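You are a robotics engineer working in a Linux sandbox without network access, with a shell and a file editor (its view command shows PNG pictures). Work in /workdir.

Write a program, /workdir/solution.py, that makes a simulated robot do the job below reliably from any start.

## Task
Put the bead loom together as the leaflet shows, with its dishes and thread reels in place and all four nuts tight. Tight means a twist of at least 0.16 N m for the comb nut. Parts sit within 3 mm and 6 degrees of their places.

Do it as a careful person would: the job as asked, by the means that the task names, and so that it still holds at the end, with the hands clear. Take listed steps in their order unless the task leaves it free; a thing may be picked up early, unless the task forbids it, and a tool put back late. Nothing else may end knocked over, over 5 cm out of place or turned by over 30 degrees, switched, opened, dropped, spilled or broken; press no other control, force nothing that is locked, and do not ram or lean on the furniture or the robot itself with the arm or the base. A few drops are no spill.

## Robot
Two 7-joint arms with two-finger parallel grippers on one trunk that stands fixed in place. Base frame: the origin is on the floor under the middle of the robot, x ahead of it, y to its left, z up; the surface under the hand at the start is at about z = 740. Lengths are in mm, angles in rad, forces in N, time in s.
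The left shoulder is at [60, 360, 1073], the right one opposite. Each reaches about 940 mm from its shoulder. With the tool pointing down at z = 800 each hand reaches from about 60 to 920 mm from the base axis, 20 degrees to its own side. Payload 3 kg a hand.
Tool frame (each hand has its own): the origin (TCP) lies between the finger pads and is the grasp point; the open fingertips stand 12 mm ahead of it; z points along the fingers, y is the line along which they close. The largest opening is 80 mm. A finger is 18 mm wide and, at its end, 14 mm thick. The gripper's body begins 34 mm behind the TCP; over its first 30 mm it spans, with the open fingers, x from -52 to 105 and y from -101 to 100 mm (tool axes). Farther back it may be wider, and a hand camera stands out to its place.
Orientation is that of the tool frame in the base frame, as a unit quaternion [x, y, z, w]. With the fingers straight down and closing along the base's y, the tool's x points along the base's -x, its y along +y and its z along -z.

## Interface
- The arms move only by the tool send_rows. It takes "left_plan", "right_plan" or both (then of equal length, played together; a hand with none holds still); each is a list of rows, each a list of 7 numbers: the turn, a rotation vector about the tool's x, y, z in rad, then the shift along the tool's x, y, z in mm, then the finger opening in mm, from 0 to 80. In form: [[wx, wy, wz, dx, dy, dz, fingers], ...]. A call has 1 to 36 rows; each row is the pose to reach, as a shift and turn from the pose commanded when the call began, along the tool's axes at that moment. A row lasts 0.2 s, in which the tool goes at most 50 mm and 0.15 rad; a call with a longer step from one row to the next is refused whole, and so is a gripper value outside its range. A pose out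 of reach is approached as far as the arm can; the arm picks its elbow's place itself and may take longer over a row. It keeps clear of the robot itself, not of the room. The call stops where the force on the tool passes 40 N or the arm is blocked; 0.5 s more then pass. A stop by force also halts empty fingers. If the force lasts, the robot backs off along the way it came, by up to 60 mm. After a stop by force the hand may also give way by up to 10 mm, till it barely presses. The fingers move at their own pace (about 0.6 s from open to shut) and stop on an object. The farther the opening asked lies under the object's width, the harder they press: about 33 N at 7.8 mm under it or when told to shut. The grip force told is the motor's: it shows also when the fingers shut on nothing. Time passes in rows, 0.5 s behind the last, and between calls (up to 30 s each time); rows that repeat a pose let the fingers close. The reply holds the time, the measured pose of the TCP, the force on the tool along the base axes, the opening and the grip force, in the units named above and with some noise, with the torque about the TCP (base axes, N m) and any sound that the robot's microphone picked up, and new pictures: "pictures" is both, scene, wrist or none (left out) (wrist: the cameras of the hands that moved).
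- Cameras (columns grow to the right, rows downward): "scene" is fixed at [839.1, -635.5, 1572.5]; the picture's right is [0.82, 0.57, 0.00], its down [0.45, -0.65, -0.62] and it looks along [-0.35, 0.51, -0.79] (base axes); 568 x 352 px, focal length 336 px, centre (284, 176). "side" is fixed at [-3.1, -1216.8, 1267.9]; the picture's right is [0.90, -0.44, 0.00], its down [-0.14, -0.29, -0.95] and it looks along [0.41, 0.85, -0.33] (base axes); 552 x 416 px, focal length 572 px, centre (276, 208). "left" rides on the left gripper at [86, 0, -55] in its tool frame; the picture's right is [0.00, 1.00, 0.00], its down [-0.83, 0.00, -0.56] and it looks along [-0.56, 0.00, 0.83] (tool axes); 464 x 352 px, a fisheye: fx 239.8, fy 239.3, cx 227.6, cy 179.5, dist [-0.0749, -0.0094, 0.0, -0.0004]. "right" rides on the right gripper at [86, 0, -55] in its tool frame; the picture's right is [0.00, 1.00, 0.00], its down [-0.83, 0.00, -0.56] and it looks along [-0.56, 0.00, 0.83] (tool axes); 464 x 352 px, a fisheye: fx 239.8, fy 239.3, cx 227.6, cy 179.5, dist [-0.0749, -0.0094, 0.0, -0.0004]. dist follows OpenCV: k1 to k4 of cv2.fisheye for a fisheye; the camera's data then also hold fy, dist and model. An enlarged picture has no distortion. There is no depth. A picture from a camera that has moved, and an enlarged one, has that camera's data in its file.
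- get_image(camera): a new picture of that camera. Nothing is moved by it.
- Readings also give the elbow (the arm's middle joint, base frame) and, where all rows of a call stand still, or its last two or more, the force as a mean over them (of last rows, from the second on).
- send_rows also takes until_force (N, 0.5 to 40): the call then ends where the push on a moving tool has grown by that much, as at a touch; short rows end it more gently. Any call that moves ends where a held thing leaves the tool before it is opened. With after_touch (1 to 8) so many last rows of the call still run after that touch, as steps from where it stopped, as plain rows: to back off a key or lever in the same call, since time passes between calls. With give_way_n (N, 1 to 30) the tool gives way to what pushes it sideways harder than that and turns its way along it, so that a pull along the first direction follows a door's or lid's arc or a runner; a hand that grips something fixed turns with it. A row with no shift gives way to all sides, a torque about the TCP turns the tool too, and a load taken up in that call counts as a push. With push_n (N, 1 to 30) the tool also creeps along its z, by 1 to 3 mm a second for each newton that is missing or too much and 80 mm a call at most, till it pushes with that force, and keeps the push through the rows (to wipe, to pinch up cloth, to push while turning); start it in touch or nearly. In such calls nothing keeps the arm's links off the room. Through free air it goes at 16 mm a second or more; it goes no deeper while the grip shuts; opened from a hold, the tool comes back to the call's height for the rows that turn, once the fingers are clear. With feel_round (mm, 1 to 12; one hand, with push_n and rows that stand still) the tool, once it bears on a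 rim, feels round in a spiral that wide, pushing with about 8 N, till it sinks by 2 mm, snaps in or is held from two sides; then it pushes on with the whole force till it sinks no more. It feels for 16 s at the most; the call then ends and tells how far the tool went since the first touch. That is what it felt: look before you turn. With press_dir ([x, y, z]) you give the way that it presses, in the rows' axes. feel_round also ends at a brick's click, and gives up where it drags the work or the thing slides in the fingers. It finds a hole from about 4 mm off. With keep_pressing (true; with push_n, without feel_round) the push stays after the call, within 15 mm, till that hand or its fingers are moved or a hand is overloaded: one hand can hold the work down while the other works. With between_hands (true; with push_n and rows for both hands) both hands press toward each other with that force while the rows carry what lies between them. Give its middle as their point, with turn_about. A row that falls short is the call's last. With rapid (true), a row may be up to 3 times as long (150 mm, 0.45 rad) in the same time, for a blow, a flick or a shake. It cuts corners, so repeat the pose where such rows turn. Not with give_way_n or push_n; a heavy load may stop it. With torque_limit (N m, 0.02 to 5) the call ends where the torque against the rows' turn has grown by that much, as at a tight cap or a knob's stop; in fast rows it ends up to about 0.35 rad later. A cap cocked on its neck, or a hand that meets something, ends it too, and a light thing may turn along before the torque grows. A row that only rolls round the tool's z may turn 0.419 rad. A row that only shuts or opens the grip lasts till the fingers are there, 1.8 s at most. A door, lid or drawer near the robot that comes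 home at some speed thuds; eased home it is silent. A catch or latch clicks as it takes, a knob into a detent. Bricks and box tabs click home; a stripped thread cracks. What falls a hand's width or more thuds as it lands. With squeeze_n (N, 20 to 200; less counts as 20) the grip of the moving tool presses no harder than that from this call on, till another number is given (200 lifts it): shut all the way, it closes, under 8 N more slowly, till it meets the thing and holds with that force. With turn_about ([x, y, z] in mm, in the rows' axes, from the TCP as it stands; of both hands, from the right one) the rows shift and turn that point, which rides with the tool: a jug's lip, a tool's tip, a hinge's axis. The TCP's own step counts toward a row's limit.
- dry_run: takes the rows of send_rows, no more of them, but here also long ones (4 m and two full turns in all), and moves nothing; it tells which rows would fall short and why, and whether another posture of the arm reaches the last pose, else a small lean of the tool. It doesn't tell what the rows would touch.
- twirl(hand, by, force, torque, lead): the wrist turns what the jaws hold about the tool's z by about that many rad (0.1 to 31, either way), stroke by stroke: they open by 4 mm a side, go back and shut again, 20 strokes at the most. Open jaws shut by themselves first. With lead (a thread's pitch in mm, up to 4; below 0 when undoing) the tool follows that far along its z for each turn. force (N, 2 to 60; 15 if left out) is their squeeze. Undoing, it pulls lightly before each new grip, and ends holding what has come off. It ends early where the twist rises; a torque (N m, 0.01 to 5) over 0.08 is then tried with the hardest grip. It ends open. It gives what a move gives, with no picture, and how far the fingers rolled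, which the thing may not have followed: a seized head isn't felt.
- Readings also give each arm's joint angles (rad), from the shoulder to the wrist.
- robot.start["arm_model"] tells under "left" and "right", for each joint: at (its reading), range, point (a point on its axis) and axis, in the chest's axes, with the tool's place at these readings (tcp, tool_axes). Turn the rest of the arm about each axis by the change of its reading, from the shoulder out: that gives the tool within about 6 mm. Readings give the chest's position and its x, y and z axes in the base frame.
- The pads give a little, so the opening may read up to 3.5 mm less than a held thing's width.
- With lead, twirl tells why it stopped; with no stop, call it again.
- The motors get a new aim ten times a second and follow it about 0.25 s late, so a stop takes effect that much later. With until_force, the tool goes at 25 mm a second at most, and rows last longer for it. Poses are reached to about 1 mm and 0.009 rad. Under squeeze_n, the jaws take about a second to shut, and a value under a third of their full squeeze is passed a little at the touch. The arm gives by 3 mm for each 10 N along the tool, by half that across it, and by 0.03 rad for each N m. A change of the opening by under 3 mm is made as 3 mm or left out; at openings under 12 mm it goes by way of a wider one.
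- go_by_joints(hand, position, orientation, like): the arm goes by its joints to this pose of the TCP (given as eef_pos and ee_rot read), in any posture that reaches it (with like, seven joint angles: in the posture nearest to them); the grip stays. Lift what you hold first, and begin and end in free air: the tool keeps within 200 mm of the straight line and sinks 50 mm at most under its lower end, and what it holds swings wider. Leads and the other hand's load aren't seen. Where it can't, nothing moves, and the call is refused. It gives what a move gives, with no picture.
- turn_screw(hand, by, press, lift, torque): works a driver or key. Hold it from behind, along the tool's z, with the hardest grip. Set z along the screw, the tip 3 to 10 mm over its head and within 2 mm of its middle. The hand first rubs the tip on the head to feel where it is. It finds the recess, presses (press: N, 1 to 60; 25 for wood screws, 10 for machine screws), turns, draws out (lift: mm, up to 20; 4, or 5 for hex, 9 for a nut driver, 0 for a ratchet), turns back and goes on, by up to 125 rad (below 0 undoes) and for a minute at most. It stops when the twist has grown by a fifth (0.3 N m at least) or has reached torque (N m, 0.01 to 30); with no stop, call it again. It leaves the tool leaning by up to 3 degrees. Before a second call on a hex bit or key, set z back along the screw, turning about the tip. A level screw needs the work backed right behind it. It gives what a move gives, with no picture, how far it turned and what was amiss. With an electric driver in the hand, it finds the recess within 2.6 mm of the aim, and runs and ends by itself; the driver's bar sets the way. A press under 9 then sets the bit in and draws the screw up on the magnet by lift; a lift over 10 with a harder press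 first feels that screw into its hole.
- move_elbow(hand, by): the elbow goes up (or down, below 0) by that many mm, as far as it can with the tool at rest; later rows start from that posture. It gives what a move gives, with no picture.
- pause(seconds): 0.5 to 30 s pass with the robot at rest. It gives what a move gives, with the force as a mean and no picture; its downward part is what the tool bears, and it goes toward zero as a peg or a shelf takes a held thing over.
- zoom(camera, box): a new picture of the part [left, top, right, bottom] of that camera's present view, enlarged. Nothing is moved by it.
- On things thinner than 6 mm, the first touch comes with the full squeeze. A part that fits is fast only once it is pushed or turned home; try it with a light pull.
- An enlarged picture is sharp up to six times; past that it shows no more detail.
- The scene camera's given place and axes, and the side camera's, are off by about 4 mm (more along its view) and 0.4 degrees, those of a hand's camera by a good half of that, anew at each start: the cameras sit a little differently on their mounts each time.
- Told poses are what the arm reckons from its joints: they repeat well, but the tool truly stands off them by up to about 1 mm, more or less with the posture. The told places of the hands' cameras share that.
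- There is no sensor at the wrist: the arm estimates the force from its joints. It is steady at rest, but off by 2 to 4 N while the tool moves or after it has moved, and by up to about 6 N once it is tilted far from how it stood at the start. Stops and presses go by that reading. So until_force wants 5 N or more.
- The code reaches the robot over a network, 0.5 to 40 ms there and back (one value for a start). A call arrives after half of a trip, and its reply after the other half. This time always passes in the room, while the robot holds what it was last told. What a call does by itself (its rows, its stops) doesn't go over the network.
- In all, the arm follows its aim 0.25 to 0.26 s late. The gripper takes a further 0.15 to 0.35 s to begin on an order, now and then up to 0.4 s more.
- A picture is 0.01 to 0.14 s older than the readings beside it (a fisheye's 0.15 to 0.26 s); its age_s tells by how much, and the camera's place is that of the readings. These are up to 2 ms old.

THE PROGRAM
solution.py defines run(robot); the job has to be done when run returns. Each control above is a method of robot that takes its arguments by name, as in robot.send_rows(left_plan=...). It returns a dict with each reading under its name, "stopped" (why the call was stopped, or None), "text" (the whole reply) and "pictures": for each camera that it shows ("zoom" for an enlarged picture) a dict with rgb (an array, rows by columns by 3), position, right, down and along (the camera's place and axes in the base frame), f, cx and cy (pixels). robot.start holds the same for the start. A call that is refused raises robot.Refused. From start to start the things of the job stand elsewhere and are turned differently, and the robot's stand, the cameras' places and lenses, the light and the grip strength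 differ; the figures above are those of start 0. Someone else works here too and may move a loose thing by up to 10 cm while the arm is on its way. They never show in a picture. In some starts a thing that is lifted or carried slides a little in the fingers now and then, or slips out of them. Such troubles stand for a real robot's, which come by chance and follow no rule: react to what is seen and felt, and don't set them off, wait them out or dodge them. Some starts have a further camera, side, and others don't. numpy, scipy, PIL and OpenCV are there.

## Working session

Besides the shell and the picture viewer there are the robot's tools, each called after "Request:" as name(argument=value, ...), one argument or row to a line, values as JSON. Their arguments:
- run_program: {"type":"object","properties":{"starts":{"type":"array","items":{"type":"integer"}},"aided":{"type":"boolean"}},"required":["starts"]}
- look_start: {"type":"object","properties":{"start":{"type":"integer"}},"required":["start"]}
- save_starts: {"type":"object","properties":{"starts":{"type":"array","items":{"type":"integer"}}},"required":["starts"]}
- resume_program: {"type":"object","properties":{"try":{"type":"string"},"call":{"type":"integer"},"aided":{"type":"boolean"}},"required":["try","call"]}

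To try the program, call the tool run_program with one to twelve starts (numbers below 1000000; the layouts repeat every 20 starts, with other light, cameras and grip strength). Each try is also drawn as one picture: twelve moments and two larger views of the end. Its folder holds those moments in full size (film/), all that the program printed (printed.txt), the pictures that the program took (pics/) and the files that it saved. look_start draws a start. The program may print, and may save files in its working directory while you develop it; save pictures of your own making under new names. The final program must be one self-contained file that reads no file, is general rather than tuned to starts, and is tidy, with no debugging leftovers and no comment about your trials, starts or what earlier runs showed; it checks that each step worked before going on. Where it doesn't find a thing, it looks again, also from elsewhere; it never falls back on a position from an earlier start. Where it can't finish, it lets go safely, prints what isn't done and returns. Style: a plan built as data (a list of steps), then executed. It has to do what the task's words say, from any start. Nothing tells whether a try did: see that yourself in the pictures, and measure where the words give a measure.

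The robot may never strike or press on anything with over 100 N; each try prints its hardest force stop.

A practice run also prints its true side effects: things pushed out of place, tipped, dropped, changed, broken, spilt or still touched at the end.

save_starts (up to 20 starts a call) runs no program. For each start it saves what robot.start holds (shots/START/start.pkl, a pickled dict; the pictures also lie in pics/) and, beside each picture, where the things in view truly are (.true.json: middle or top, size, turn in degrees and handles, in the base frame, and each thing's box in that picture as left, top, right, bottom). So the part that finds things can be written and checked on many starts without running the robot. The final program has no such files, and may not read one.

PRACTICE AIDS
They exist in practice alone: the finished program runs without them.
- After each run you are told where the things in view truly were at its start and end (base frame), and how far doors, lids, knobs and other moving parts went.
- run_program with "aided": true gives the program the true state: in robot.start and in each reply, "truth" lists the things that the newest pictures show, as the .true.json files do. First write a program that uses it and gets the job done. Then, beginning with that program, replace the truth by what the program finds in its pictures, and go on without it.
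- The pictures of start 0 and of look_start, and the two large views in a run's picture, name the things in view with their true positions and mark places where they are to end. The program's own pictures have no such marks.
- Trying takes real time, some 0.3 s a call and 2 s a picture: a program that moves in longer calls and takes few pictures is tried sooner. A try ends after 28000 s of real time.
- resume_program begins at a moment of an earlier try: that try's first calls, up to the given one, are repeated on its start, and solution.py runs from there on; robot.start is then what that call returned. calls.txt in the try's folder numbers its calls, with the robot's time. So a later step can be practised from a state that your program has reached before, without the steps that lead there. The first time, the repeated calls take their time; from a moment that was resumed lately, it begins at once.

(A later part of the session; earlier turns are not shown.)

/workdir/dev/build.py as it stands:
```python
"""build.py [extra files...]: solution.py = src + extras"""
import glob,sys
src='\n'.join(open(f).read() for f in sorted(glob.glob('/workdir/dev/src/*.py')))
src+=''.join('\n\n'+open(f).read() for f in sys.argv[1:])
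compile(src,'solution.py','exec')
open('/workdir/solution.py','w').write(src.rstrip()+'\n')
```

View /workdir/runs/023_start17/film.png

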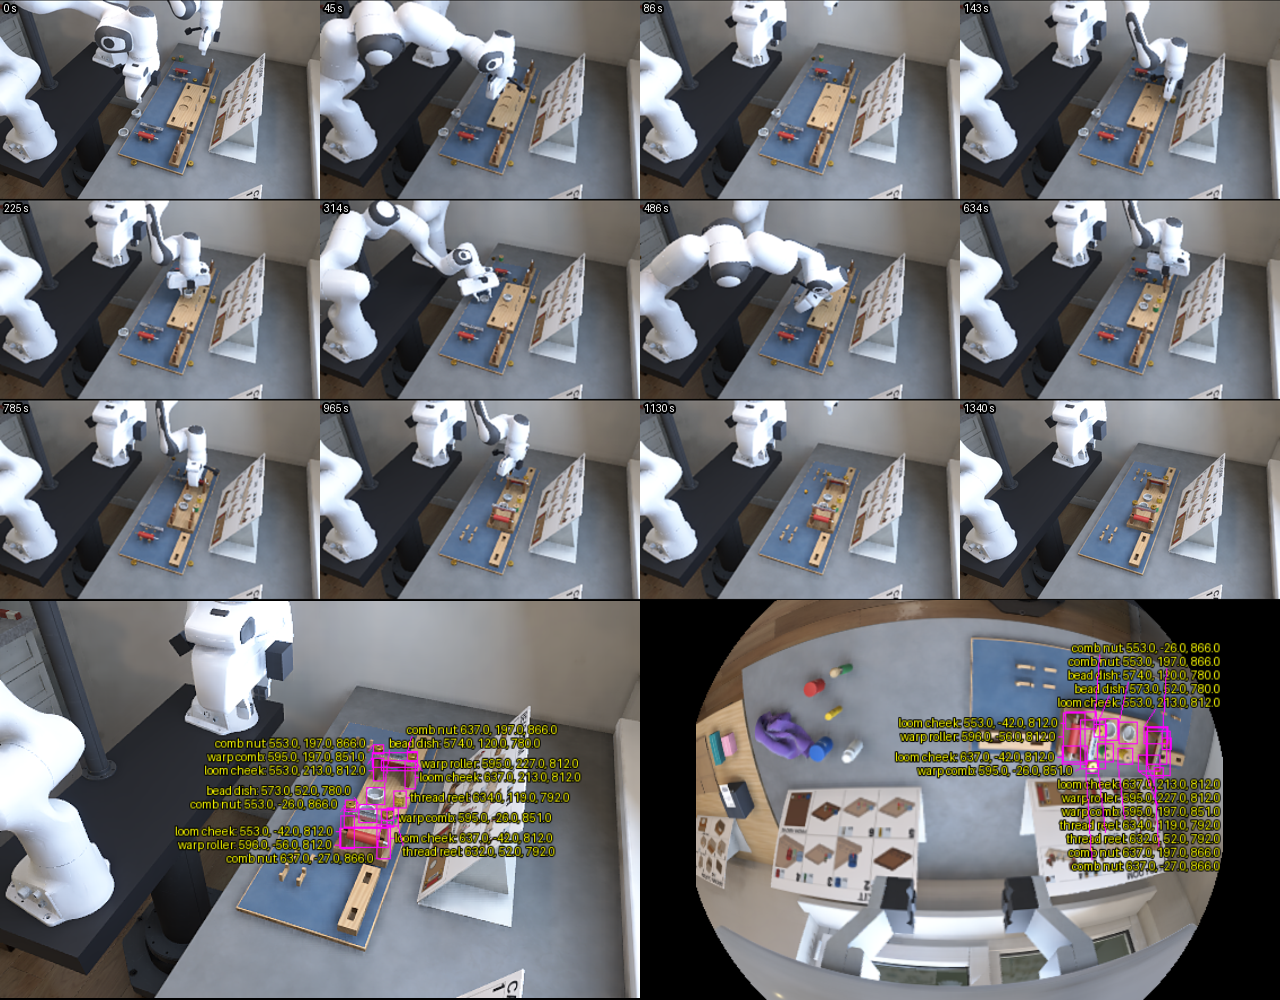

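```bash
cd /workdir; python dev/build.py; sed -n 305,450p solution.py
```

```text
@dataclass(eq=False)
class Kind:
    """What all parts of one sort have in common."""

    name: str
    shape: Shape
    twins: np.ndarray  # turns that leave the part looking the same
    attitudes: list  # the ways it may be found lying
    rests: list  # its axes that point up when it lies still; the seat's come first
    grips: list
    entry: float  # how far it slides into its seat
    tint: str = None

    @property
    def round(self):
        return len(self.twins) >= len(SPINS)


@dataclass(eq=False)
class Part:
    """A part on the table or the board, and its pose in the base frame."""

    kind: Kind
    frame: np.ndarray
    seated: bool = False


BEAD_DISH = Kind("bead dish", DISH, SPINS, leanings(np.pi), [Z, X, -X, -Z],
                 [Grips(DISH, 44, [6 * Z, -4 * Z], (7, 4)),
                  Grips(DISH, 22, [18 * X], (4,), Z, either_way=True, cost=1)], 8)
YELLOW_REEL = Kind("yellow reel", REEL, EITHER_END, leanings(np.pi / 2), [Z, -Z, X, -X],
                   [Grips(REEL, 26, [4 * Z, 0 * Z], (2, 7)), Grips(REEL, 32.4, [0 * Z], (8,), Z, cost=1)], 40, "yellow")
GREEN_REEL = replace(YELLOW_REEL, name="green reel", tint="green")
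LOOM_CHEEK = Kind("loom cheek", CHEEK, SPINS[:1], EVERY_FACE, [Z, X, -X, Y, -Y],
                  [Grips(CHEEK, 12, [(0, 11, 56), (0, 0, 24)], (4, 8), X, either_way=True),
                   Grips(CHEEK, 55, [(0, -2.5, 24), (0, -2.5, 38)], (8, 11), either_way=True, cost=0.5),
                   Grips(CHEEK, 30, [(0, 0, -12)], (8, 11), either_way=True, cost=1),
                   Grips(CHEEK, 48, [(0, -27, 24)], (8, 11), Z, either_way=True, cost=1),
                   Grips(CHEEK, 66, [(0, 27, 33)], (8, 11), Z, either_way=True, cost=1)], TENON)
WARP_ROLLER = Kind("warp roller", ROLLER, EITHER_END, leanings(np.pi / 2, rad(6)), [X, -X, Z, -Z],
                   [Grips(ROLLER, 24, [0 * Z, 22 * Z], (3, 7))], 16)
WARP_COMB = Kind("warp comb", COMB, SPINS[::12], EVERY_FACE, [Z, X, -X, Y, -Y, -Z],
                 [Grips(COMB, 16, [0 * X, 20 * X, 40 * X], (7, 10)),
                  Grips(COMB, 17.5, [2.75 * Z], (7, 10), Z, either_way=True, cost=0.3),
                  Grips(COMB, 12, [38 * X], (7, 10), Z, either_way=True, cost=0.6)], 22)
COMB_NUT = Kind("comb nut", NUT, SPINS, leanings(np.pi), [Z, X, -X, -Z],
                [Grips(NUT, 23.5, [2 * Z, -1 * Z], (6.5, 9)),
                 Grips(NUT, 14, [0 * Z], (8, 14), Z, either_way=True, cost=1)], 5, "yellow")


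# -------------------------------------------------------------------- vision

def camera_pose(picture):
    axes = np.array([picture["right"], picture["down"], picture["along"]], float).T
    return pose(picture["position"], Rotation.from_matrix(axes).as_matrix())


class View:
    """A picture, its camera's pose, and the (shape, pose) pairs that stand in its way."""

    def __init__(self, picture, camera=None, blockers=()):
        self.rgb, self.blockers = picture["rgb"], list(blockers)
        self.camera = camera_pose(picture) if camera is None else camera
        self.focal, self.centre = picture["f"], np.array([picture["cx"], picture["cy"]]) - 0.5
        self.fisheye = picture["dist"] if picture.get("model") == "fisheye" else None
        self.size = np.array(self.rgb.shape[1::-1])
        self.blurred = {}

    @property
    def eye(self):
        return self.camera[:3, 3]

    def pixels(self, local):
        if self.fisheye is None:
            return self.centre + self.focal * local[..., :2] / np.maximum(local[..., 2:], 1)
        off_axis = np.arctan2(norm(local[..., :2], axis=-1, keepdims=True), local[..., 2:])
        bent = off_axis * np.polyval([*self.fisheye[::-1], 1], np.minimum(off_axis, 1.3) ** 2)
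        return self.centre + self.focal * bent * unit(local[..., :2])

    def project(self, points):
        return self.pixels(apply(invert(self.camera), points))

    def inside(self, pixels):
        return ((pixels > 3) & (pixels < self.size - 4)).all(-1)

    def blocked(self, points, others=()):
        hidden = np.zeros(len(points), bool)
        for shape, frame in [*self.blockers, *others]:
            back = invert(frame)
            hidden |= shape.hides(apply(back, points), apply(back, self.eye))
        return hidden

    def smooth(self, level):
        """The picture blurred by 0.8 * 2 ** level pixels, on a scale that shade changes little."""
        if level not in self.blurred:
            blurred = cv2.GaussianBlur(self.rgb.astype(np.float32), (0, 0), 0.8 * 2 ** level)
            self.blurred[level] = 100 * np.log(blurred + 40)
        return self.blurred[level]

    def colours(self, points, image=None):
        pixels = self.project(points).astype(np.float32)
        return cv2.remap(self.rgb if image is None else image, pixels[..., 0], pixels[..., 1], cv2.INTER_LINEAR)

    def outline(self, shape, frame, others=()):
        """The shape's edges that this view shows when the shape is at `frame`."""
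        points, tangents = shape.outline(apply(invert(frame), self.eye))
        world = apply(frame, points)
        seen = self.inside(self.project(world))
        seen[seen] = ~self.blocked(world[seen], others)
        return points[seen], tangents[seen]

    def find_edges(self, local, tangents, reach):
        """Look across each expected edge (camera frame), up to `reach` mm, for the true one.

        Returns its pixels, its normals, the pixels per mm and how clear each edge is (0 to 1).
        """
        pixels = self.pixels(local)
        along = unit(self.pixels(local + 0.1 * tangents) - pixels)
        across = along[:, ::-1] * [-1, 1]
        scale = self.focal / local[:, 2]
        step = max(0.5, reach * scale.mean() / 14)
        level = int(np.clip(np.log2(step) + 0.7, 0, 3))
        offsets = np.arange(-16, 17) * step
        profile = 0
        for sideways in np.array([-2, -1, 0, 1, 2]) * 2 ** level:
            at = (pixels[:, None] + across[:, None] * offsets[:, None] + along[:, None] * sideways).astype(np.float32)
            profile += cv2.remap(self.smooth(level), at[..., 0], at[..., 1], cv2.INTER_LINEAR,
                                 borderMode=cv2.BORDER_REPLICATE) / 5
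        slope = norm(profile[:, 2:] - profile[:, :-2], axis=2) * 2 ** level / (2 * step)
        peaks = slope[:, 1:-1] * (slope[:, 1:-1] >= np.maximum(slope[:, 2:], slope[:, :-2]))
        nearness = np.exp(-0.5 * (offsets[2:-2] / (0.6 * max(reach * scale.mean(), 2.5))) ** 2)
        chosen = np.argmax(np.sqrt(np.minimum(peaks, 25)) * nearness, axis=1)
        before, top, after = (slope[np.arange(len(chosen)), chosen + i] for i in range(3))
        between = (after - before) / np.maximum(4 * top - 2 * (before + after), 1e-6)
        offset = offsets[chosen + 2] + step * np.clip(between, -0.5, 0.5)
        clarity = np.clip((peaks[np.arange(len(chosen)), chosen] - 1.2) / 2.8, 0, 1)
        return pixels + across * offset[:, None], across, scale, clarity

    def sharp_edges(self):
        """For each pixel on a sharp edge: its ray, scaled to fall by 1, and its doubled heading as a complex number."""
        gx, gy = (cv2.Sobel(self.smooth(0), cv2.CV_32F, i, 1 - i, scale=1.25) for i in (1, 0))
        v, u = np.nonzero(cv2.Canny(gx.astype(np.int16), gy.astype(np.int16), 40, 80, L2gradient=True))
        rays = np.c_[(np.c_[u, v] - self.centre) / self.focal, np.ones(len(u))] @ self.camera[:3, :3].T
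        heading = ((gx[v, u] + 1j * gy[v, u]) ** 2).sum(1)
        return rays / np.maximum(-rays[:, 2:], 0.1), heading / (np.abs(heading) + 1e-6)
```

```bash
cd /workdir; cat dev/src/40_arm.py dev/src/50_room.py
```

```text
# ---------------------------------------------------------------------- arms

HOME_JOINTS = np.array([0.1, -0.35, 0, 1.9, 0, np.pi - 1.55, 0.1])  # elbow up, hand high and out of the other's way
MOST_ROWS = 36  # in one call


class Setback(Exception):
    """A step went wrong in a way that another attempt may mend."""


@dataclass
class Load:
    """A part in the fingers: its pose in the tool frame, the opening it was gripped at and where it came from."""

    kind: Kind
    frame: np.ndarray
    width: float
    origin: np.ndarray
    jams: int = 0


class Arm:
    """One arm: its readings, its moves, its camera and a model of its joints."""

    def __init__(self, robot, name):
        self.robot, self.name, self.side = robot, name, 1 if name == "left" else -1
        model = robot.start["arm_model"][name]
        chest = pose(robot.start["chest position"], np.array(robot.start["chest axes"]).T)
        self.pivots, self.axes = apply(chest, model["point"]), unit(np.array(model["axis"]) @ chest[:3, :3].T)
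        self.rest_tool = chest @ pose(model["tcp"], Rotation.from_matrix(np.array(model["tool_axes"]).T).as_matrix())
        self.rest_joints, self.limits = np.array(model["at"]), np.array(model["range"])
        self.lens = robot.start["pictures"][name]
        self.mount = CAMERA
        self.read(robot.start)
        self.aim, self.grip = self.tool, 80.0  # what was last commanded
        self.load = None  # what the fingers hold
        self.parked = False

    def read(self, reply):
        name = self.name
        self.tool = pose(reply[name + "_eef_pos"], Rotation.from_quat(reply[name + "_ee_rot"]).as_matrix())
        self.joints, self.force = np.array(reply[name + "_joint angles"]), np.array(reply[name + "_force"])
        self.opening = reply[name + "_gripper_width"]
        return reply

    # ---- kinematics

    def forward(self, joints):
        """The tool's pose, the joints' pivots and their axes."""
        moved, pivots, axes = np.eye(4), [], []
        for pivot, axis, change in zip(self.pivots, self.axes, joints - self.rest_joints):
            pivots.append(apply(moved, pivot))
            axes.append(moved[:3, :3] @ axis)
            spin = turn(axis * change)
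            moved = moved @ pose(pivot - spin @ pivot, spin)
        return moved @ self.rest_tool, np.array(pivots), np.array(axes)

    def follow(self, joints, goal):
        """The joints nearest to `joints` that reach `goal` with room to spare, or None."""
        for _ in range(8):
            tool, pivots, axes = self.forward(joints)
            error = np.r_[(goal[:3, 3] - tool[:3, 3]) / 400, turn_vector(goal[:3, :3] @ tool[:3, :3].T)]
            if norm(error) < 0.004:
                spare = np.minimum(joints - self.limits[:, 0], self.limits[:, 1] - joints)
                return joints if spare.min() > 0.1 and joints[3] > 0.62 else None
            slopes = np.vstack([np.cross(axes, tool[:3, 3] - pivots).T / 400, axes.T])
            joints = joints + slopes.T @ np.linalg.solve(slopes @ slopes.T + 1e-3 * np.eye(6), error)
        return None

    def strain(self, tools):
        """A cost for each of many tool poses that grows towards the ends of the arm's reach and the wrist's turn."""
        away = tools[..., :3, 3] - WRIST * tools[..., :3, 2] - self.pivots[0]
        twist = np.arctan2(-tools[..., 0, 1], tools[..., 1, 1]) - np.arctan2(away[..., 1], away[..., 0])
        twist = np.arccos(np.cos(twist + self.side * np.pi / 4)) / 2.7
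        stretch = np.abs(norm(away, axis=-1) - 560) / 230
        return np.where((stretch < 1) & (twist < 1), 0.5 * stretch ** 4 + 0.4 * twist ** 4 + 0.05 * twist, np.inf)

    def link_skin(self, joints):
        """Points round the wrist and the forearm."""
        tool, pivots, _ = self.forward(joints)
        middles = np.array([apply(tool, -WRIST * Z), *np.linspace(pivots[5], pivots[3], 6)])
        return (middles[:, None] + LINK_SKIN).reshape(-1, 3)

    def heading(self, frame):
        """The tool's lean (a turn vector) and its turn about the vertical, within the wrist's range."""
        lean = swing(-Z, frame[:3, 2])
        flat = lean.T @ frame[:3, :3] @ DOWN
        away = frame[:3, 3] - self.pivots[0]
        middle = np.arctan2(away[1], away[0]) - self.side * np.pi / 4
        return turn_vector(lean), middle + (np.arctan2(flat[1, 0], flat[0, 0]) - middle + np.pi) % (2 * np.pi) - np.pi

    def line(self, start, goal, step, turn_step=0.13):
        """Poses on the straight way from start to goal; the wrist turns the way its stops allow."""
        (lean0, yaw0), (lean1, yaw1) = self.heading(start), self.heading(goal)
        if norm(turn_vector(invert(start) @ goal)) < 0.2:
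            yaw1 = yaw0 + (yaw1 - yaw0 + np.pi) % (2 * np.pi) - np.pi
        way = goal[:3, 3] - start[:3, 3]
        count = max(1, int(np.ceil(max(norm(way) / step, (norm(lean1 - lean0) + abs(yaw1 - yaw0)) / turn_step))))
        return [pose(start[:3, 3] + way * t,
                     turn(lean0 + (lean1 - lean0) * t) @ turn(Z * (yaw0 + (yaw1 - yaw0) * t)) @ DOWN)
                for t in np.arange(1, count + 1) / count]

    # ---- moves

    def plan(self, frames, grips):
        """Rows for these poses; their turn vectors run on smoothly past half a turn."""
        rows, last = [], np.zeros(3)
        for frame, grip in zip(frames, grips):
            step = invert(self.aim) @ frame
            short = turn_vector(step)
            last = min(short, short - 2 * np.pi * unit(short), key=lambda vector: norm(vector - last))
            rows.append([*map(float, last), *map(float, step[:3, 3]), float(grip)])
        return {self.name + "_plan": rows}

    def reaches(self, corners):
        """Whether the robot itself finds the way through these poses in reach."""
        frames = [f for a, b in zip([self.aim] + corners, corners) for f in self.line(a, b, 400, 0.8)]
        return "fall short" not in self.robot.dry_run(**self.plan(frames, [self.grip] * len(frames)))["text"]

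    def send(self, frames, grips=None, **options):
        """Play poses as rows.  Returns why the arm stopped early, or None."""
        grips = grips or [self.grip] * len(frames)
        for first in range(0, len(frames), MOST_ROWS):
            some = frames[first:first + MOST_ROWS]
            reply = self.read(self.robot.send_rows(**self.plan(some, grips[first:]), **options))
            self.grip = grips[first + len(some) - 1]
            miss = invert(self.tool) @ some[-1]
            astray = norm(miss[:3, 3]) > 2.5 or norm(turn_vector(miss)) > 0.02
            self.aim = self.tool if reply["stopped"] or astray else some[-1]
            if reply["stopped"]:
                return reply["stopped"]
            if first + MOST_ROWS < len(frames) and norm(miss[:3, 3]) > 10:
                return "it fell short"
        return None

    def tour(self, corners, opening=None):
        """Go up, across and down through free air; the fingers take their opening on the way across."""
        frames, grips = [], []
        for leg, (a, b) in enumerate(zip([self.aim] + corners, corners)):
            if leg == 1 and opening is not None:
                self.grip = float(opening)
            if leg == 1 or not np.allclose(a, b):
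                rows = self.line(a, b, 45 if leg == 1 else 30) + [b]
                frames, grips = frames + rows, grips + [self.grip] * len(rows)
        self.arrive(self.send(frames + frames[-1:], grips + grips[-1:]), corners[-1])

    def move(self, goal, step=20):
        """A short straight move through free air."""
        self.arrive(self.send(self.line(self.aim, goal, step) + [goal]), goal)

    def arrive(self, stopped, goal):
        if stopped or norm(self.tool[:3, 3] - goal[:3, 3]) > 10:
            raise Setback(f"the {self.name} arm did not get where it should: {stopped}")

    def trim(self, goal):
        """Work off the error that the joints' friction leaves."""
        for _ in range(4):
            error = np.r_[goal[:3, 3] - self.tool[:3, 3], turn_vector(goal[:3, :3] @ self.tool[:3, :3].T)]
            if norm(error[:2]) < 0.35 and abs(error[2]) < 0.7 and norm(error[3:]) < 0.006:
                break
            self.move(nudged(self.aim, 0.7 * error))

    def feel(self, goal, force, step=1.5):
        """Go slowly towards the goal.  Returns whether something pushed back on the way."""
        return self.send(self.line(self.aim, goal, step) + [goal], until_force=force) is not None

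    def lift_elbow(self):
        """Bring the elbow back up if the moves so far have swung it out to one side."""
        shoulder, elbow, wrist = self.forward(self.joints)[1][[0, 3, 5]]
        if abs((elbow - shoulder) @ unit(np.cross(wrist - shoulder, Z))) > 60:
            self.read(self.robot.move_elbow(hand=self.name, by=250))

    def go_home(self):
        """From high in free air, go by the joints into the posture of rest."""
        home = self.forward(HOME_JOINTS)[0]
        reply = self.read(self.robot.go_by_joints(
            hand=self.name, position=home[:3, 3].tolist(), like=HOME_JOINTS.tolist(),
            orientation=Rotation.from_matrix(home[:3, :3]).as_quat().tolist()))
        self.aim = self.tool
        self.arrive(reply["stopped"], home)

    def set_grip(self, opening):
        self.grip = float(np.clip(opening, 0, 80))
        self.send([self.aim])

    def wait(self, seconds):
        self.read(self.robot.pause(seconds=seconds))

    def holds(self):
        """Whether the fingers are still shut on their load, if only on a thinner piece of it."""
        return self.load is not None and self.opening > 2

    def slipped(self):
        """Whether the piece of the load that was gripped has left the fingers."""
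        return self.opening < self.load.width - 5

    # ---- camera

    def hand(self):
        """The palm and the fingers as (shape, pose) pairs."""
        return [(PALM, self.tool)] + [(FINGER, self.tool @ frame) for frame in finger_frames(self.opening)]

    def look(self, points):
        """An enlarged picture that takes in these points."""
        self.wait(0.5)
        whole = View(self.lens, self.tool @ self.mount)
        pixels = whole.project(points)
        low = np.clip(pixels.min(0), 0, whole.size - 40).astype(int)
        high = np.clip(pixels.max(0), low + 40, whole.size).astype(int)
        picture = self.robot.zoom(camera=self.name, box=[*map(int, low), *map(int, high)])["pictures"]["zoom"]
        self.tool = pose(self.tool[:3, 3], camera_pose(picture)[:3, :3] @ CAMERA[:3, :3].T)
        held = [(self.load.kind.shape, self.tool @ self.load.frame)] if self.load else []
        view = View(picture, self.tool @ self.mount, self.hand() + held)
        view.tool, view.opening = self.tool, self.opening
        return view

# ---------------------------------------------------------------------- room

class Relief:
    """The height of all that stands on the table, for telling what a hand would meet."""

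    CELL, ORIGIN, SIZE = 2.0, np.array([-300, -1000]), np.array([850, 1000])

    def __init__(self, things):
        self.height, self.widened = np.full(self.SIZE, TABLE_Z, np.float32), {}
        for shape, frame in things:
            for solid, faces in zip(shape.solids, shape.faces):
                cells = self.cells(apply(frame, solid))
                window = tuple(slice(low, high + 1) for low, high in zip(cells.min(0), cells.max(0)))
                places = np.moveaxis(np.mgrid[window], 0, -1) * self.CELL + self.ORIGIN
                normals = faces[:, :3] @ frame[:3, :3].T
                level = np.abs(normals[:, 2]) < 0.05
                room = normals @ frame[:3, 3] - faces[:, 3] - places @ normals[:, :2].T
                room[..., level] += 0.7 - normals[level, 2] * apply(frame, solid)[:, 2].mean()
                bounds = room[..., ~level] / normals[~level, 2]
                top, bottom = bounds[..., normals[~level, 2] > 0].min(-1), bounds[..., normals[~level, 2] < 0].max(-1)
                within = (room[..., level] > 0).all(-1) & (top > bottom)
                self.height[window] = np.maximum(self.height[window], np.where(within, top, 0))

    def cells(self, points):
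        return np.clip(((points[..., :2] - self.ORIGIN) / self.CELL).round().astype(int), 0, self.SIZE - 1)

    def under(self, points, margin=0):
        """The greatest height within `margin`, sideways, of each point; for a margin below zero, the least."""
        if margin not in self.widened:
            disc = cv2.getStructuringElement(cv2.MORPH_ELLIPSE, (2 * int(abs(margin) / self.CELL) + 1,) * 2)
            self.widened[margin] = (cv2.dilate if margin > 0 else cv2.erode)(self.height, disc)
        cells = self.cells(points)
        return self.widened[margin][cells[..., 0], cells[..., 1]]

    def gap(self, frames, points, margin, batch=64):
        """For each frame, how far the points that it carries stay above things."""
        gaps = []
        for some in np.split(frames, range(batch, len(frames), batch)):
            placed = points @ some[:, :3, :3].transpose(0, 2, 1) + some[:, None, :3, 3]
            gaps.append((placed[..., 2] - self.under(placed, margin)).min(1))
        return np.concatenate(gaps)

    def spare(self, tools, opening, margin, load=None):
        """For each tool pose, the height that the hand and its load have to spare; below zero they do not fit."""
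        points = [fingers_skin(opening)]
        if load:
            points.append(apply(load.frame, load.kind.shape.skin))
        return np.minimum(self.gap(tools, np.vstack(points), margin) - 1, self.gap(tools, HAND_SKIN, margin + 2) - 3)

    def hides(self, points, eyes, margin=0):
        """Which points have something between them and the eyes (one eye, or one for each point)."""
        rays = eyes - points
        rays = rays / np.maximum(rays[..., 2:], 1)
        hidden = np.zeros(rays.shape[:-1], bool)
        for height in np.r_[2:40:4, 40:130:8]:
            samples = points + height * rays
            hidden |= samples[..., 2] < self.under(samples, margin)
        return hidden


class Room:
    """What is known of the workplace: the arms, the tray, the board, the leaflet and the parts not in a hand."""

    def __init__(self, robot):
        self.robot, self.arms = robot, [Arm(robot, name) for name in ("left", "right")]
        self.tray = self.board = self.leaflet = None
        self.parts = []
        self.failed = []  # tool poses at which something went wrong, each with the cost of trying it again

    def bounds(self):
        return [(SURROUNDINGS, self.tray)] + [(BACKDROP, self.tray)] * (self.leaflet is None)

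    def fixtures(self):
        return [(TRAY, self.tray), (BOARD, self.board)] + [(LEAFLET, self.leaflet)] * (self.leaflet is not None)

    def things(self, without=None, near=None):
        """(shape, pose) pairs of what stands on the table, or of what stands near a place."""
        things = self.fixtures() + [(part.kind.shape, part.frame) for part in self.parts if part is not without]
        return [(shape, frame) for shape, frame in things
                if near is None or norm(frame[:3, 3] - near) < shape.radius + 110]

    def loose(self):
        """(shape, pose) pairs of the parts that are not built onto the board."""
        return [(part.kind.shape, part.frame) for part in self.parts if not part.seated]

    def relief(self, without=None):
        return Relief(self.bounds() + self.things(without))

    def ground(self):
        """The relief of the bare tray and board."""
        return Relief(self.fixtures()[:2])

    def move_board(self, frame):
        """Take this as the board's pose; what is built on it goes along."""
        for part in self.parts:
            if part.seated:
                part.frame = frame @ invert(self.board) @ part.frame
        self.board = frame

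    def arms_for(self, place):
        """The arms, the better placed one first."""
        return sorted(self.arms, key=lambda arm: arm.strain(pose(place, DOWN)) + norm(arm.pivots[0] - place) / 1000)


# -------------------------------------------------------------------- travel

def raised(frame, level):
    """The frame lifted to this height, unless it is higher already."""
    return shifted(frame, Z * max(0, level - frame[2, 3]))


def cramped(arm, relief, joints):
    """Whether the wrist or the forearm comes too near to something in this posture."""
    points = arm.link_skin(joints)
    return (points[:, 2] < relief.under(points, 14)).any()


def route(arm, relief, start, joints, goal, opening, load):
    """The lowest safe way up, across and down: its corners and the joints at its end, or None."""
    for level in np.arange(min(start[2, 3], goal[2, 3]), TABLE_Z + 500, 12):
        corners = [start, raised(start, level), raised(goal, level), goal]
        across = np.array(corners[1:2] + arm.line(*corners[1:3], 14, 0.12))
        if relief.spare(across, opening, 10, load).min() > 8:
            break
    else:
        return None
    for frame in (f for a, b in zip(corners, corners[1:]) for f in arm.line(a, b, 60, 0.25)):
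        joints = arm.follow(joints, frame)
        if joints is None or cramped(arm, relief, joints):
            return None
    return corners[1:], joints


def travel(room, arm, goal, relief, opening=None):
    """Take the hand to `goal`, clear of everything.  Returns False, with nothing moved, if there is no way."""
    opening = arm.opening if opening is None else opening
    for other in room.arms:
        if other is not arm and not other.parked:
            park(room, other)
    arm.lift_elbow()
    if cramped(arm, relief, arm.joints):
        park(room, arm)
    way = route(arm, relief, arm.aim, arm.joints, goal, opening, arm.load)
    if not way or not arm.reaches(way[0]):
        return False
    arm.parked = False
    arm.tour(way[0], None if arm.load else opening)
    return True


def park(room, arm):
    """Take the hand up high, by a way that keeps the elbow off the wall, and from there home."""
    relief, high = room.relief(), TABLE_Z + 420
    arm.lift_elbow()
    stops = [pose((520, y * arm.side, high), DOWN) for y in (300, 200, 100, 0)]
    ways = (route(arm, relief, arm.aim, arm.joints, stop, arm.opening, arm.load) for stop in stops)
    way = next((way for way in ways if way and arm.reaches(way[0])), None)
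    arm.tour(way[0] if way else [raised(arm.aim, high - 60)])
    arm.go_home()
    arm.parked = True


def vantage(point, yaw, slant, distance, lean):
    """The tool pose whose camera sees `point` from this far, `slant` off the vertical, with the wrist leaning away."""
    eye = point + distance * turn(Z * yaw) @ [-np.sin(slant), 0, np.cos(slant)]
    axes = turn(Z * yaw) @ turn(Y * lean) @ DOWN
    return pose(eye - axes @ CAMERA[:3, 3], axes)


def around(place, reach):
    """Points that span a flattened ball round the place."""
    return place + reach * np.vstack([ring(1, 0, corners=8), [0.6 * Z, -0.6 * Z]])


def go_and_look(room, arm, points, yaw, slant, distance, opening=80):
    """A picture of the points from the free and open viewpoint that is nearest to the one asked for."""
    relief, middle = room.relief(), (points.min(0) + points.max(0)) / 2
    options = grid(span(np.pi, np.pi / 6)[1:], [0, 0.25, 0.5], [0, 30, 70, 120, 190], [0, 0.35][:1 + (slant < 0.4)])
    tools = np.array([vantage(middle, yaw + a, slant + (0.2 - slant) * b, distance + c, d) for a, b, c, d in options])
    opening = arm.opening if arm.load else opening
    eyes = (tools @ CAMERA)[:, None, :3, 3]
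    lifted = np.c_[points[:, :2], np.maximum(points[:, 2], relief.under(points))]
    cost = np.abs(options) @ [0.3, 2 * slant, 0.012, 2] + 4 * relief.hides(lifted, eyes).mean(1)
    cost[(relief.spare(tools, opening, 10, arm.load) < 8) | np.isinf(arm.strain(tools))] = np.inf
    for i in np.argsort(cost)[:min(60, np.isfinite(cost).sum())]:
        if travel(room, arm, tools[i], relief, opening):
            return arm.look(points)
    if arm.parked:
        raise Setback(f"the {arm.name} camera finds no viewpoint")
    park(room, arm)
    return go_and_look(room, arm, points, yaw, slant, distance, opening)
```

```bash
cd /workdir; cat dev/src/60_survey.py dev/src/70_choose.py
```

```text
# ------------------------------------------------------------ looking around

CLEAR_FIT = 0.6  # the share of a part's edges that must be seen to believe in it
TILES = [(x, y * s) for s in SIDES for x, y in ((-125, 125), (-125, 375), (100, 375), (100, 125))]


def place_tray(room):
    """Find the tray in the fixed cameras' and the hands' pictures."""
    pictures = room.robot.start["pictures"]
    for arm in room.arms + [None]:
        frame, match = find_tray([View(picture) for picture in pictures.values()])
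        if match > 0.2:
            return frame
        if arm:
            arm.go_home()
            pictures = {name: room.robot.get_image(camera=name)["pictures"][name] for name in pictures}
    raise Setback("the tray is not to be seen")


def sight_board(room, arm):
    """The board's pose as seen from above; it may be some centimetres from where it was thought to be."""
    for yaw, reach, spin in ((0, 40, 0.12), (-arm.side, 100, 0.3)):
        view = go_and_look(room, arm, apply(room.board, box((-100, 100), (-200, 200), (BOARD_TOP,))), yaw, 0.3, 340)
        frames = [nudged(room.board, [x, y, 0, 0, 0, a])
                  for x, y, a in grid(span(reach, 20), span(reach, 20), span(spin, 0.015))]
        fit = best(refine(BOARD, frame, [view], room.things()[2:], (8, 8, 5, 0.005, 0.005, 0.05), (5, 4, 3, 2, 1))
                   for frame in search(BOARD, [view], (), frames, grid(span(10, 2), span(10, 2), [0]), 4, 2))
        if fit.share > 0.5:
            return on_table(fit.frame)
    raise Setback("the board is not to be seen")


def on_table(frame):
    """The frame set level at the table's height."""
    return pose((*frame[:2, 3], TABLE_Z), swing(frame[:3, 2], Z) @ frame[:3, :3])


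def calibrate(room, arm):
    """Find how the camera really sits on the hand, from the board seen from all round and from the fingers.

    Returns the board's pose.
    """
    patch = apply(room.board, box((-66, 66), (5 * arm.side, 165 * arm.side), (BOARD_TOP,)))
    views = [go_and_look(room, arm, patch, -yaw * arm.side, slant, 190, 24)
             for yaw, slant in ((0, 0.2), (0, 0.7), (1.57, 0.5), (3, 0.3))]
    fingers = arm.look(apply(arm.tool, box((-14, 14), (-32, 32), (-12, 16))))
    values, spread = np.zeros(12), [3, 3, 3, 0.005, 0.005, 0.005, 8, 8, 1, 0.002, 0.002, 0.03]
    for reaches in ((8, 6, 4), (3, 2, 1.5), (1, 0.6, 0.6)):
        for view in views + [fingers]:
            view.camera = view.tool @ nudged(CAMERA, values[:6])
        sightings = [(view, BOARD, nudged(room.board, values[6:]), room.loose(),
                      lambda v, tool=view.tool: invert(tool @ nudged(CAMERA, v[:6])) @ nudged(room.board, v[6:]))
                     for view in views]
        sightings += [(fingers, FINGER, fingers.tool @ at, (), lambda v, at=at: invert(nudged(CAMERA, v[:6])) @ at)
                      for at in finger_frames(fingers.opening) if reaches[0] < 2]
        values, support = adjust(sightings, values, spread, reaches)
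    if np.concatenate(support).mean() < CLEAR_FIT:
        raise Setback(f"the {arm.name} camera's pictures of the board do not agree")
    arm.mount = nudged(CAMERA, values[:6])
    return on_table(nudged(room.board, values[6:]))


def find_leaflet(room, views):
    """The leaflet's pose from pictures that show its lower edge, or None."""
    def fitted(frames):
        return best(refine(LEAFLET, frame, views, (), (10, 10, 1, 0.005, 0.005, 0.05), (5, 3, 2, 1))
                    for frame in frames)

    frames = [room.tray @ pose((x, y, 0), turn(Z * a))
              for x, y, a in grid(140 + span(40, 20), span(80, 20), span(0.24, 0.03))]
    rough = fitted(search(LEAFLET, views, (), frames, grid(span(10, 2.5), span(10, 2.5), [0]), 6, 2.5))
    fit = fitted(shifted(rough.frame, by) for by in grid(span(8, 8), span(9, 9), [0]))
    return on_table(fit.frame) if fit.share > 0.45 else None


def likeliest_spot(room, views, ruled_out, cell=4):
    """Where the views show the most edges, of all headings, that no known thing accounts for; or None."""
    full, bare = room.relief(), room.ground()
    bins = [room.tray[i, 3] + span(reach, cell) for i, reach in enumerate((320, 600))]
    disc = cv2.getStructuringElement(cv2.MORPH_ELLIPSE, (11, 11)).astype(np.float32)
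    heights, heat = TABLE_Z + np.arange(270, -3, -2), 0
    for view in views:
        rays, heading = view.sharp_edges()
        path = view.eye + rays[:, None] * (view.eye[2] - heights)[:, None]
        hits = path[np.arange(len(rays)), np.argmax(path[..., 2] <= full.under(path, 4), axis=1)]
        odd = full.under(hits, 4) < bare.under(hits, -8) + 2
        odd &= apply(invert(room.tray), hits)[:, 0] > TABLE_FRONT + 3
        for place, reach in ruled_out:
            odd &= norm(hits[:, :2] - place[:2], axis=1) > reach
        lengths = odd * norm(hits - view.eye, axis=1) / view.focal
        sums = (np.histogram2d(*(hits - 10 * rays)[:, :2].T, bins, weights=lengths * weight)[0]
                for weight in (1, heading.real, heading.imag))
        total, cosine, sine = (cv2.GaussianBlur(cv2.filter2D(s, -1, disc), (0, 0), 2) for s in sums)
        heat = np.maximum(heat, total - np.hypot(cosine, sine))
    i, j = np.unravel_index(heat.argmax(), heat.shape)
    return np.array([bins[0][i] + cell / 2, bins[1][j] + cell / 2, TABLE_Z]) if heat[i, j] > 12 else None


def inspect(room, kinds, spot, aloft, guess=None):
    """Look at the spot closely.  Returns the part of one of these kinds that lies there, or None.

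    The part is sought on the ground and, with `aloft`, also on top of what stands there.
    """
    reach, ground = 20 + max(1.3 * kind.shape.radius for kind in kinds), room.ground()
    floors = [ground.under(spot, -24) - 4, min(ground.under(spot, 24), TABLE_Z + BOARD_TOP)]
    if aloft:
        floors[1] = max(floors[1], min(Relief(room.things()).under(spot, int(reach) - 20), TABLE_Z + 115))
    spot = np.r_[spot[:2], ground.under(spot) + 12]
    points = np.vstack([around(spot, reach), around(np.r_[spot[:2], max(spot[2], floors[1])], reach)])
    for arm in room.arms_for(spot):
        try:
            views = [go_and_look(room, arm, points, 0, slant, 100 + reach) for slant in (0.15, 0.8)]
            part, fit = identify(kinds, views, room.things(near=spot), spot, floors, guess)
            if 0.5 < fit.share < 0.72:
                spot = apply(fit.frame, part.kind.shape.middle)
                views.append(go_and_look(room, arm, around(spot, reach - 15), -1.57 * arm.side, 0.7, 100 + reach))
                part, fit = identify(kinds, views, room.things(near=spot), spot, floors, part)
            return part if fit.share > CLEAR_FIT else None
        except Setback:
            continue
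    return None


def look_down(room, places, yaw):
    """A picture from high above each of these places, where an arm gets there."""
    views = []
    for place in places:
        patch = place + box((-130, 130), (-130, 130), (0,))
        for arm in room.arms_for(place):
            try:
                views.append(go_and_look(room, arm, patch, yaw * arm.side, 0.25, 340))
                break
            except Setback:
                continue
    return views


def look_for(room, kinds, last=None):
    """Find a part of each of these kinds: where the `last` was seen, round about, then all over the table."""
    wanted, tiles = list(kinds), [apply(room.tray, (x, y, 0)) for x, y in TILES]
    hollows = [(place, 30) for place in apply(room.board, RECESSES)]
    hollows += [(place, 20) for place in [*apply(room.board, MORTISES), *apply(room.tray, RACK_SLOTS)]]
    rounds = [(tiles, 0, hollows), (tiles, -1.57, hollows), (tiles, 0.6, [])]

    def try_spot(spot, guess=None):
        part = inspect(room, wanted, spot, len(kinds) == 1, guess)
        if part:
            room.parts.append(part)
            wanted.remove(part.kind)
        return part

    if last:
        place = apply(last.frame, last.kind.shape.middle)
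        try_spot(place, last)
        rounds.insert(0, ([np.r_[place[:2], TABLE_Z]], 0, hollows))
    for places, yaw, ruled_out in rounds:
        if not wanted and room.leaflet is not None:
            break
        views, misses = look_down(room, places, yaw), []
        if not views:
            continue
        if room.leaflet is None:
            room.leaflet = find_leaflet(room, views)
        while wanted and len(misses) < 2 + len(places) // 2:
            spot = likeliest_spot(room, views, ruled_out + misses)
            if spot is None:
                break
            if not try_spot(spot):
                misses.append((spot, 25))

# ---------------------------------------------------------- choosing a grasp

HOVER = 50  # how far above a grasp the hand stops for a last look
PLAYS = (12, 8, 5)  # how much wider than a part the fingers open, by the room there is
BACKLASH = 4  # the gap behind a part at which the fingers come down to push it


def effort(room, relief, tools, width):
    """What each tool pose costs for leaning and for lack of room; infinite where the open hand does not fit."""
    lean, roll = np.arccos(np.clip(-tools[..., 2, 2], -1, 1)), np.abs(tools[..., 2, 1])
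    cost = np.where((lean < 1.07) & (roll < 0.25), lean ** 2 + 4 * roll, np.inf)
    for margin, play, penalty in ((2, PLAYS[-1], np.inf), (4, PLAYS[1], 0.6), (8, PLAYS[0], 0.3), (14, PLAYS[0], 0.15)):
        left = np.isfinite(cost)
        spare = relief.spare(tools[left], width + play, margin)
        cost[left] += np.where(spare < 0, penalty, np.clip(0.1 - 0.05 * spare, 0, 1))
    for failed, penalty in room.failed:
        cost[alike(tools, failed)] += penalty
    return cost


def opening_at(relief, tool, width):
    """How far the fingers can open round a part of this width."""
    return width + next((play for play in PLAYS if relief.spare(tool[None], width + play, 4)[0] > 0), PLAYS[-1])


def alike(tools, tool):
    """Which of the tool poses are much the same as this one."""
    turned_alike = (tools[..., :3, :3] * tool[:3, :3]).sum((-1, -2)) > 1 + 2 * np.cos(0.2)
    return turned_alike & (norm(tools[..., :3, 3] - tool[:3, 3], axis=-1) < 25)


def options(room, relief, frames, grips, width):
    """Tool poses for each grip (rows) on a part at each of `frames` (columns), and what they cost."""
    tools = frames[None] @ grips[:, None]
    return tools, effort(room, relief, tools, width)


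def seat_options(room, kind, seat, relief, grips, width):
    """The options for putting a part into its seat."""
    return options(room, relief, room.board @ seat @ kind.twins, grips, width)


def rest_options(room, kind, rest, relief, grips, width):
    """The options for setting a part down on the mat so that it comes to lie with its axis `rest` upwards."""
    def standing(tip):
        axes = swing(rest, Z) @ turn(closing * tip)
        low, high = (corners @ axes.T).min(0), (corners @ axes.T).max(0)
        return pose(-np.r_[(low + high)[:2] / 2, low[2]], axes)

    closing, corners = grips[0, :3, 1], kind.shape.corners
    spots = free_spots(room, relief) if abs(closing @ rest) < 0.2 else []
    places = np.reshape([pose(spot) @ spin for spot, _ in spots for spin in SPINS[::2]], (-1, 4, 4))
    prices = np.repeat([price for _, price in spots], len(SPINS[::2]))
    prices = prices + outlook(room, kind, rest, relief, places @ standing(0))
    heights = corners @ rest - (corners @ rest).min()
    foot = np.ptp(corners[heights < 1] @ np.cross(closing, rest)) / 2
    steady, tips = min(rad(25), 0.6 * np.arctan2(foot, heights.max() / 2)), np.linspace(-1, 1, 7)
    tools, cost = options(room, relief, np.vstack([places @ standing(steady * tip) for tip in tips]), grips, width)
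    return tools, cost + np.add.outer(1.5 * tips ** 2, prices).ravel()


def outlook(room, kind, rest, relief, frames):
    """For a part left at each of `frames`, the least cost of taking it again to turn it onto a better rest."""
    better = np.array(kind.rests[:max(1, [axis is rest for axis in kind.rests].index(True))])
    cost = np.full(len(frames), 3.0)
    for grips in kind.grips:
        useful = grips.frames[(grips.frames[:, :3, 2] @ better.T < -0.6).any(1)]
        cost = np.minimum(cost, options(room, relief, frames, useful, grips.width)[1].min(0, initial=np.inf))
    return np.where(relief.gap(frames, kind.shape.skin, 12) > -2, cost, np.inf)


def free_spots(room, relief, count=3):
    """Level, empty places on the mat, the most central and roomy first, each with its cost."""
    spots = apply(room.tray, grid(np.arange(-170, 0, 10), span(330, 10), [MAT]))
    cost = norm(spots - apply(room.tray, (-135, 0, MAT)), axis=1) / 400
    cost += sum(0.2 * (relief.under(spots, reach) > spots[:, 2] + 3) for reach in (40, 50, 64))
    cost[relief.under(spots, 30) - relief.under(spots, -30) > 3] = np.inf
    chosen = []
    while len(chosen) < count and np.isfinite(cost.min()):
        chosen.append((spots[cost.argmin()], cost.min()))
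        cost[norm(spots - chosen[-1][0], axis=1) < 60] = np.inf
    return chosen


def cheapest(arm, relief, price, ends, width):
    """The grip that costs least over all `ends` (each from options) and that the arm can get to at each.

    Returns the cost, the grip's number and the column chosen at each end; or None.
    """
    costs = [cost + arm.strain(tools) for tools, cost in ends]
    for _ in range(40):
        total = price + sum(cost.min(1, initial=np.inf) for cost in costs)
        if np.isinf(total.min(initial=np.inf)):
            break
        row = total.argmin()
        columns = [cost[row].argmin() for cost in costs]
        start, joints = arm.aim, arm.joints
        for (tools, _), cost, column in zip(ends, costs, columns):
            way = route(arm, relief, start, joints, tools[row, column], width + PLAYS[0], None)
            if not way:
                cost[alike(tools, tools[row, column])] = np.inf
                break
            start, joints = tools[row, column], way[1]
        else:
            return total[row], row, columns
    return None


@dataclass
class Grasp:
    """A way to take a part: by which arm, which twin of the part's pose, and the tool's pose in that frame."""

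    cost: float
    arm: Arm
    part: Part
    twin: np.ndarray
    grip: np.ndarray
    width: float


def choose_grasp(room, parts, goal_options):
    """The best grasp of any of the parts that also serves at a goal; goal_options gives the options there."""
    found = []
    for part in parts:
        kind, relief = part.kind, room.relief(without=part)
        for grips in kind.grips:
            tools, cost = options(room, relief, part.frame @ kind.twins, grips.frames, grips.width)
            rows = np.isfinite(cost).any(1)
            if not rows.any():
                continue
            ends = [(tools[rows], cost[rows]), goal_options(relief, grips.frames[rows], grips.width)]
            for arm in room.arms:
                choice = cheapest(arm, relief, grips.costs[rows], ends, grips.width)
                if choice:
                    total, row, (column, end) = choice
                    total += norm(ends[1][0][row, end, :3, 3] - part.frame[:3, 3]) / 500
                    found.append(Grasp(total, arm, part, kind.twins[column], grips.frames[rows][row], grips.width))
    return min(found, key=lambda grasp: grasp.cost, default=None)


def tightness(room, things, kind, frame):
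    """The least cost of any grip on a part that lies at `frame` among these things; infinite if none fits."""
    relief = Relief(room.bounds() + things)
    return min((options(room, relief, frame @ kind.twins, grips.frames, grips.width)[1].min(1) + grips.costs).min()
               for grips in kind.grips)


def crowding(room, part):
    """The loose parts that keep the hand from this one, the nearest first."""
    def graspable(things):
        return np.isfinite(tightness(room, things, part.kind, part.frame))

    def distance(other):
        return norm(apply(other.frame, other.kind.shape.skin) - apply(part.frame, part.kind.shape.middle), axis=1).min()

    built = room.fixtures() + [(other.kind.shape, other.frame) for other in room.parts if other.seated]
    if graspable(room.things(without=part)) or not graspable(built):
        return []
    near = [other for other in room.parts if not other.seated and other is not part and distance(other) < 110]
    return sorted(near, key=distance)


def poses_behind(points, heading):
    """Tool poses whose shut fingers stand just behind these points, ready to push them along `heading`."""
    flat = turn(Z * heading)
    low, high = (points @ flat).min(0), (points @ flat).max(0)
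    tools = []
    for yaw, lean, tip in grid(span(np.pi, np.pi / 2)[1:], span(0.5, 0.25), np.arange(low[2] + 4, high[2] - 4, 5)):
        axes = turn(Z * yaw) @ turn(Y * lean) @ DOWN
        fingers = fingers_skin(PLAYS[-1]) @ axes.T
        height = tip - fingers[:, 2].min()
        fingers = fingers[fingers[:, 2] + height < high[2]]
        place = (low[0] - BACKLASH - fingers[:, 0].max(), (low[1] + high[1]) / 2 - fingers[:, 1].mean(), height)
        tools.append(pose(axes=flat) @ pose(place, axes))
    return np.array(tools)


def choose_shove(room, part):
    """How to push the part towards more room: the arm, the tool's first pose and the push; or None."""
    shape, crowded, relief = part.kind.shape, room.relief(), room.relief(without=part)
    found = []
    for heading, length in grid(span(np.pi, np.pi / 8)[1:], (20, 45)):
        steps = np.outer(np.arange(5, length + 1, 5), turn(Z * heading) @ X)
        path = np.array([shifted(part.frame, step) for step in steps])
        near_edge = apply(invert(room.tray), path[-1, :3, 3])[0] < TABLE_FRONT + 60
        if near_edge or relief.gap(path, shape.skin, 0).min() < -3:
            continue
        tools = poses_behind(apply(part.frame, shape.skin), heading)
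        tools = tools[crowded.spare(tools, PLAYS[-1], 2) >= 0]
        cost = np.max([effort(room, relief, pose(step) @ tools, 0) for step in steps], axis=0)
        if np.isinf(cost).all():
            continue
        cost += (tools[:, 2, 3] - part.frame[2, 3]) / 15 + length / 100
        cost += min(6, tightness(room, room.things(without=part), part.kind, path[-1]))
        for arm in room.arms:
            choice = cheapest(arm, crowded, np.zeros(1), [(tools[None], cost[None])], 0)
            if choice:
                found.append((choice[0], arm, tools[choice[2][0]], steps[-1]))
    return min(found, key=lambda shove: shove[0])[1:] if found else None


def choose_goal(arm, relief, goal_options, grip, width):
    """The best tool pose among the goal's options for a part that is held by this grip, and its cost; or None."""
    tools, cost = goal_options(relief, grip[None], width)
    choice = cheapest(arm, relief, np.zeros(1), [(tools, cost)], width)
    return choice and (tools[0, choice[2][0]], choice[0])
```

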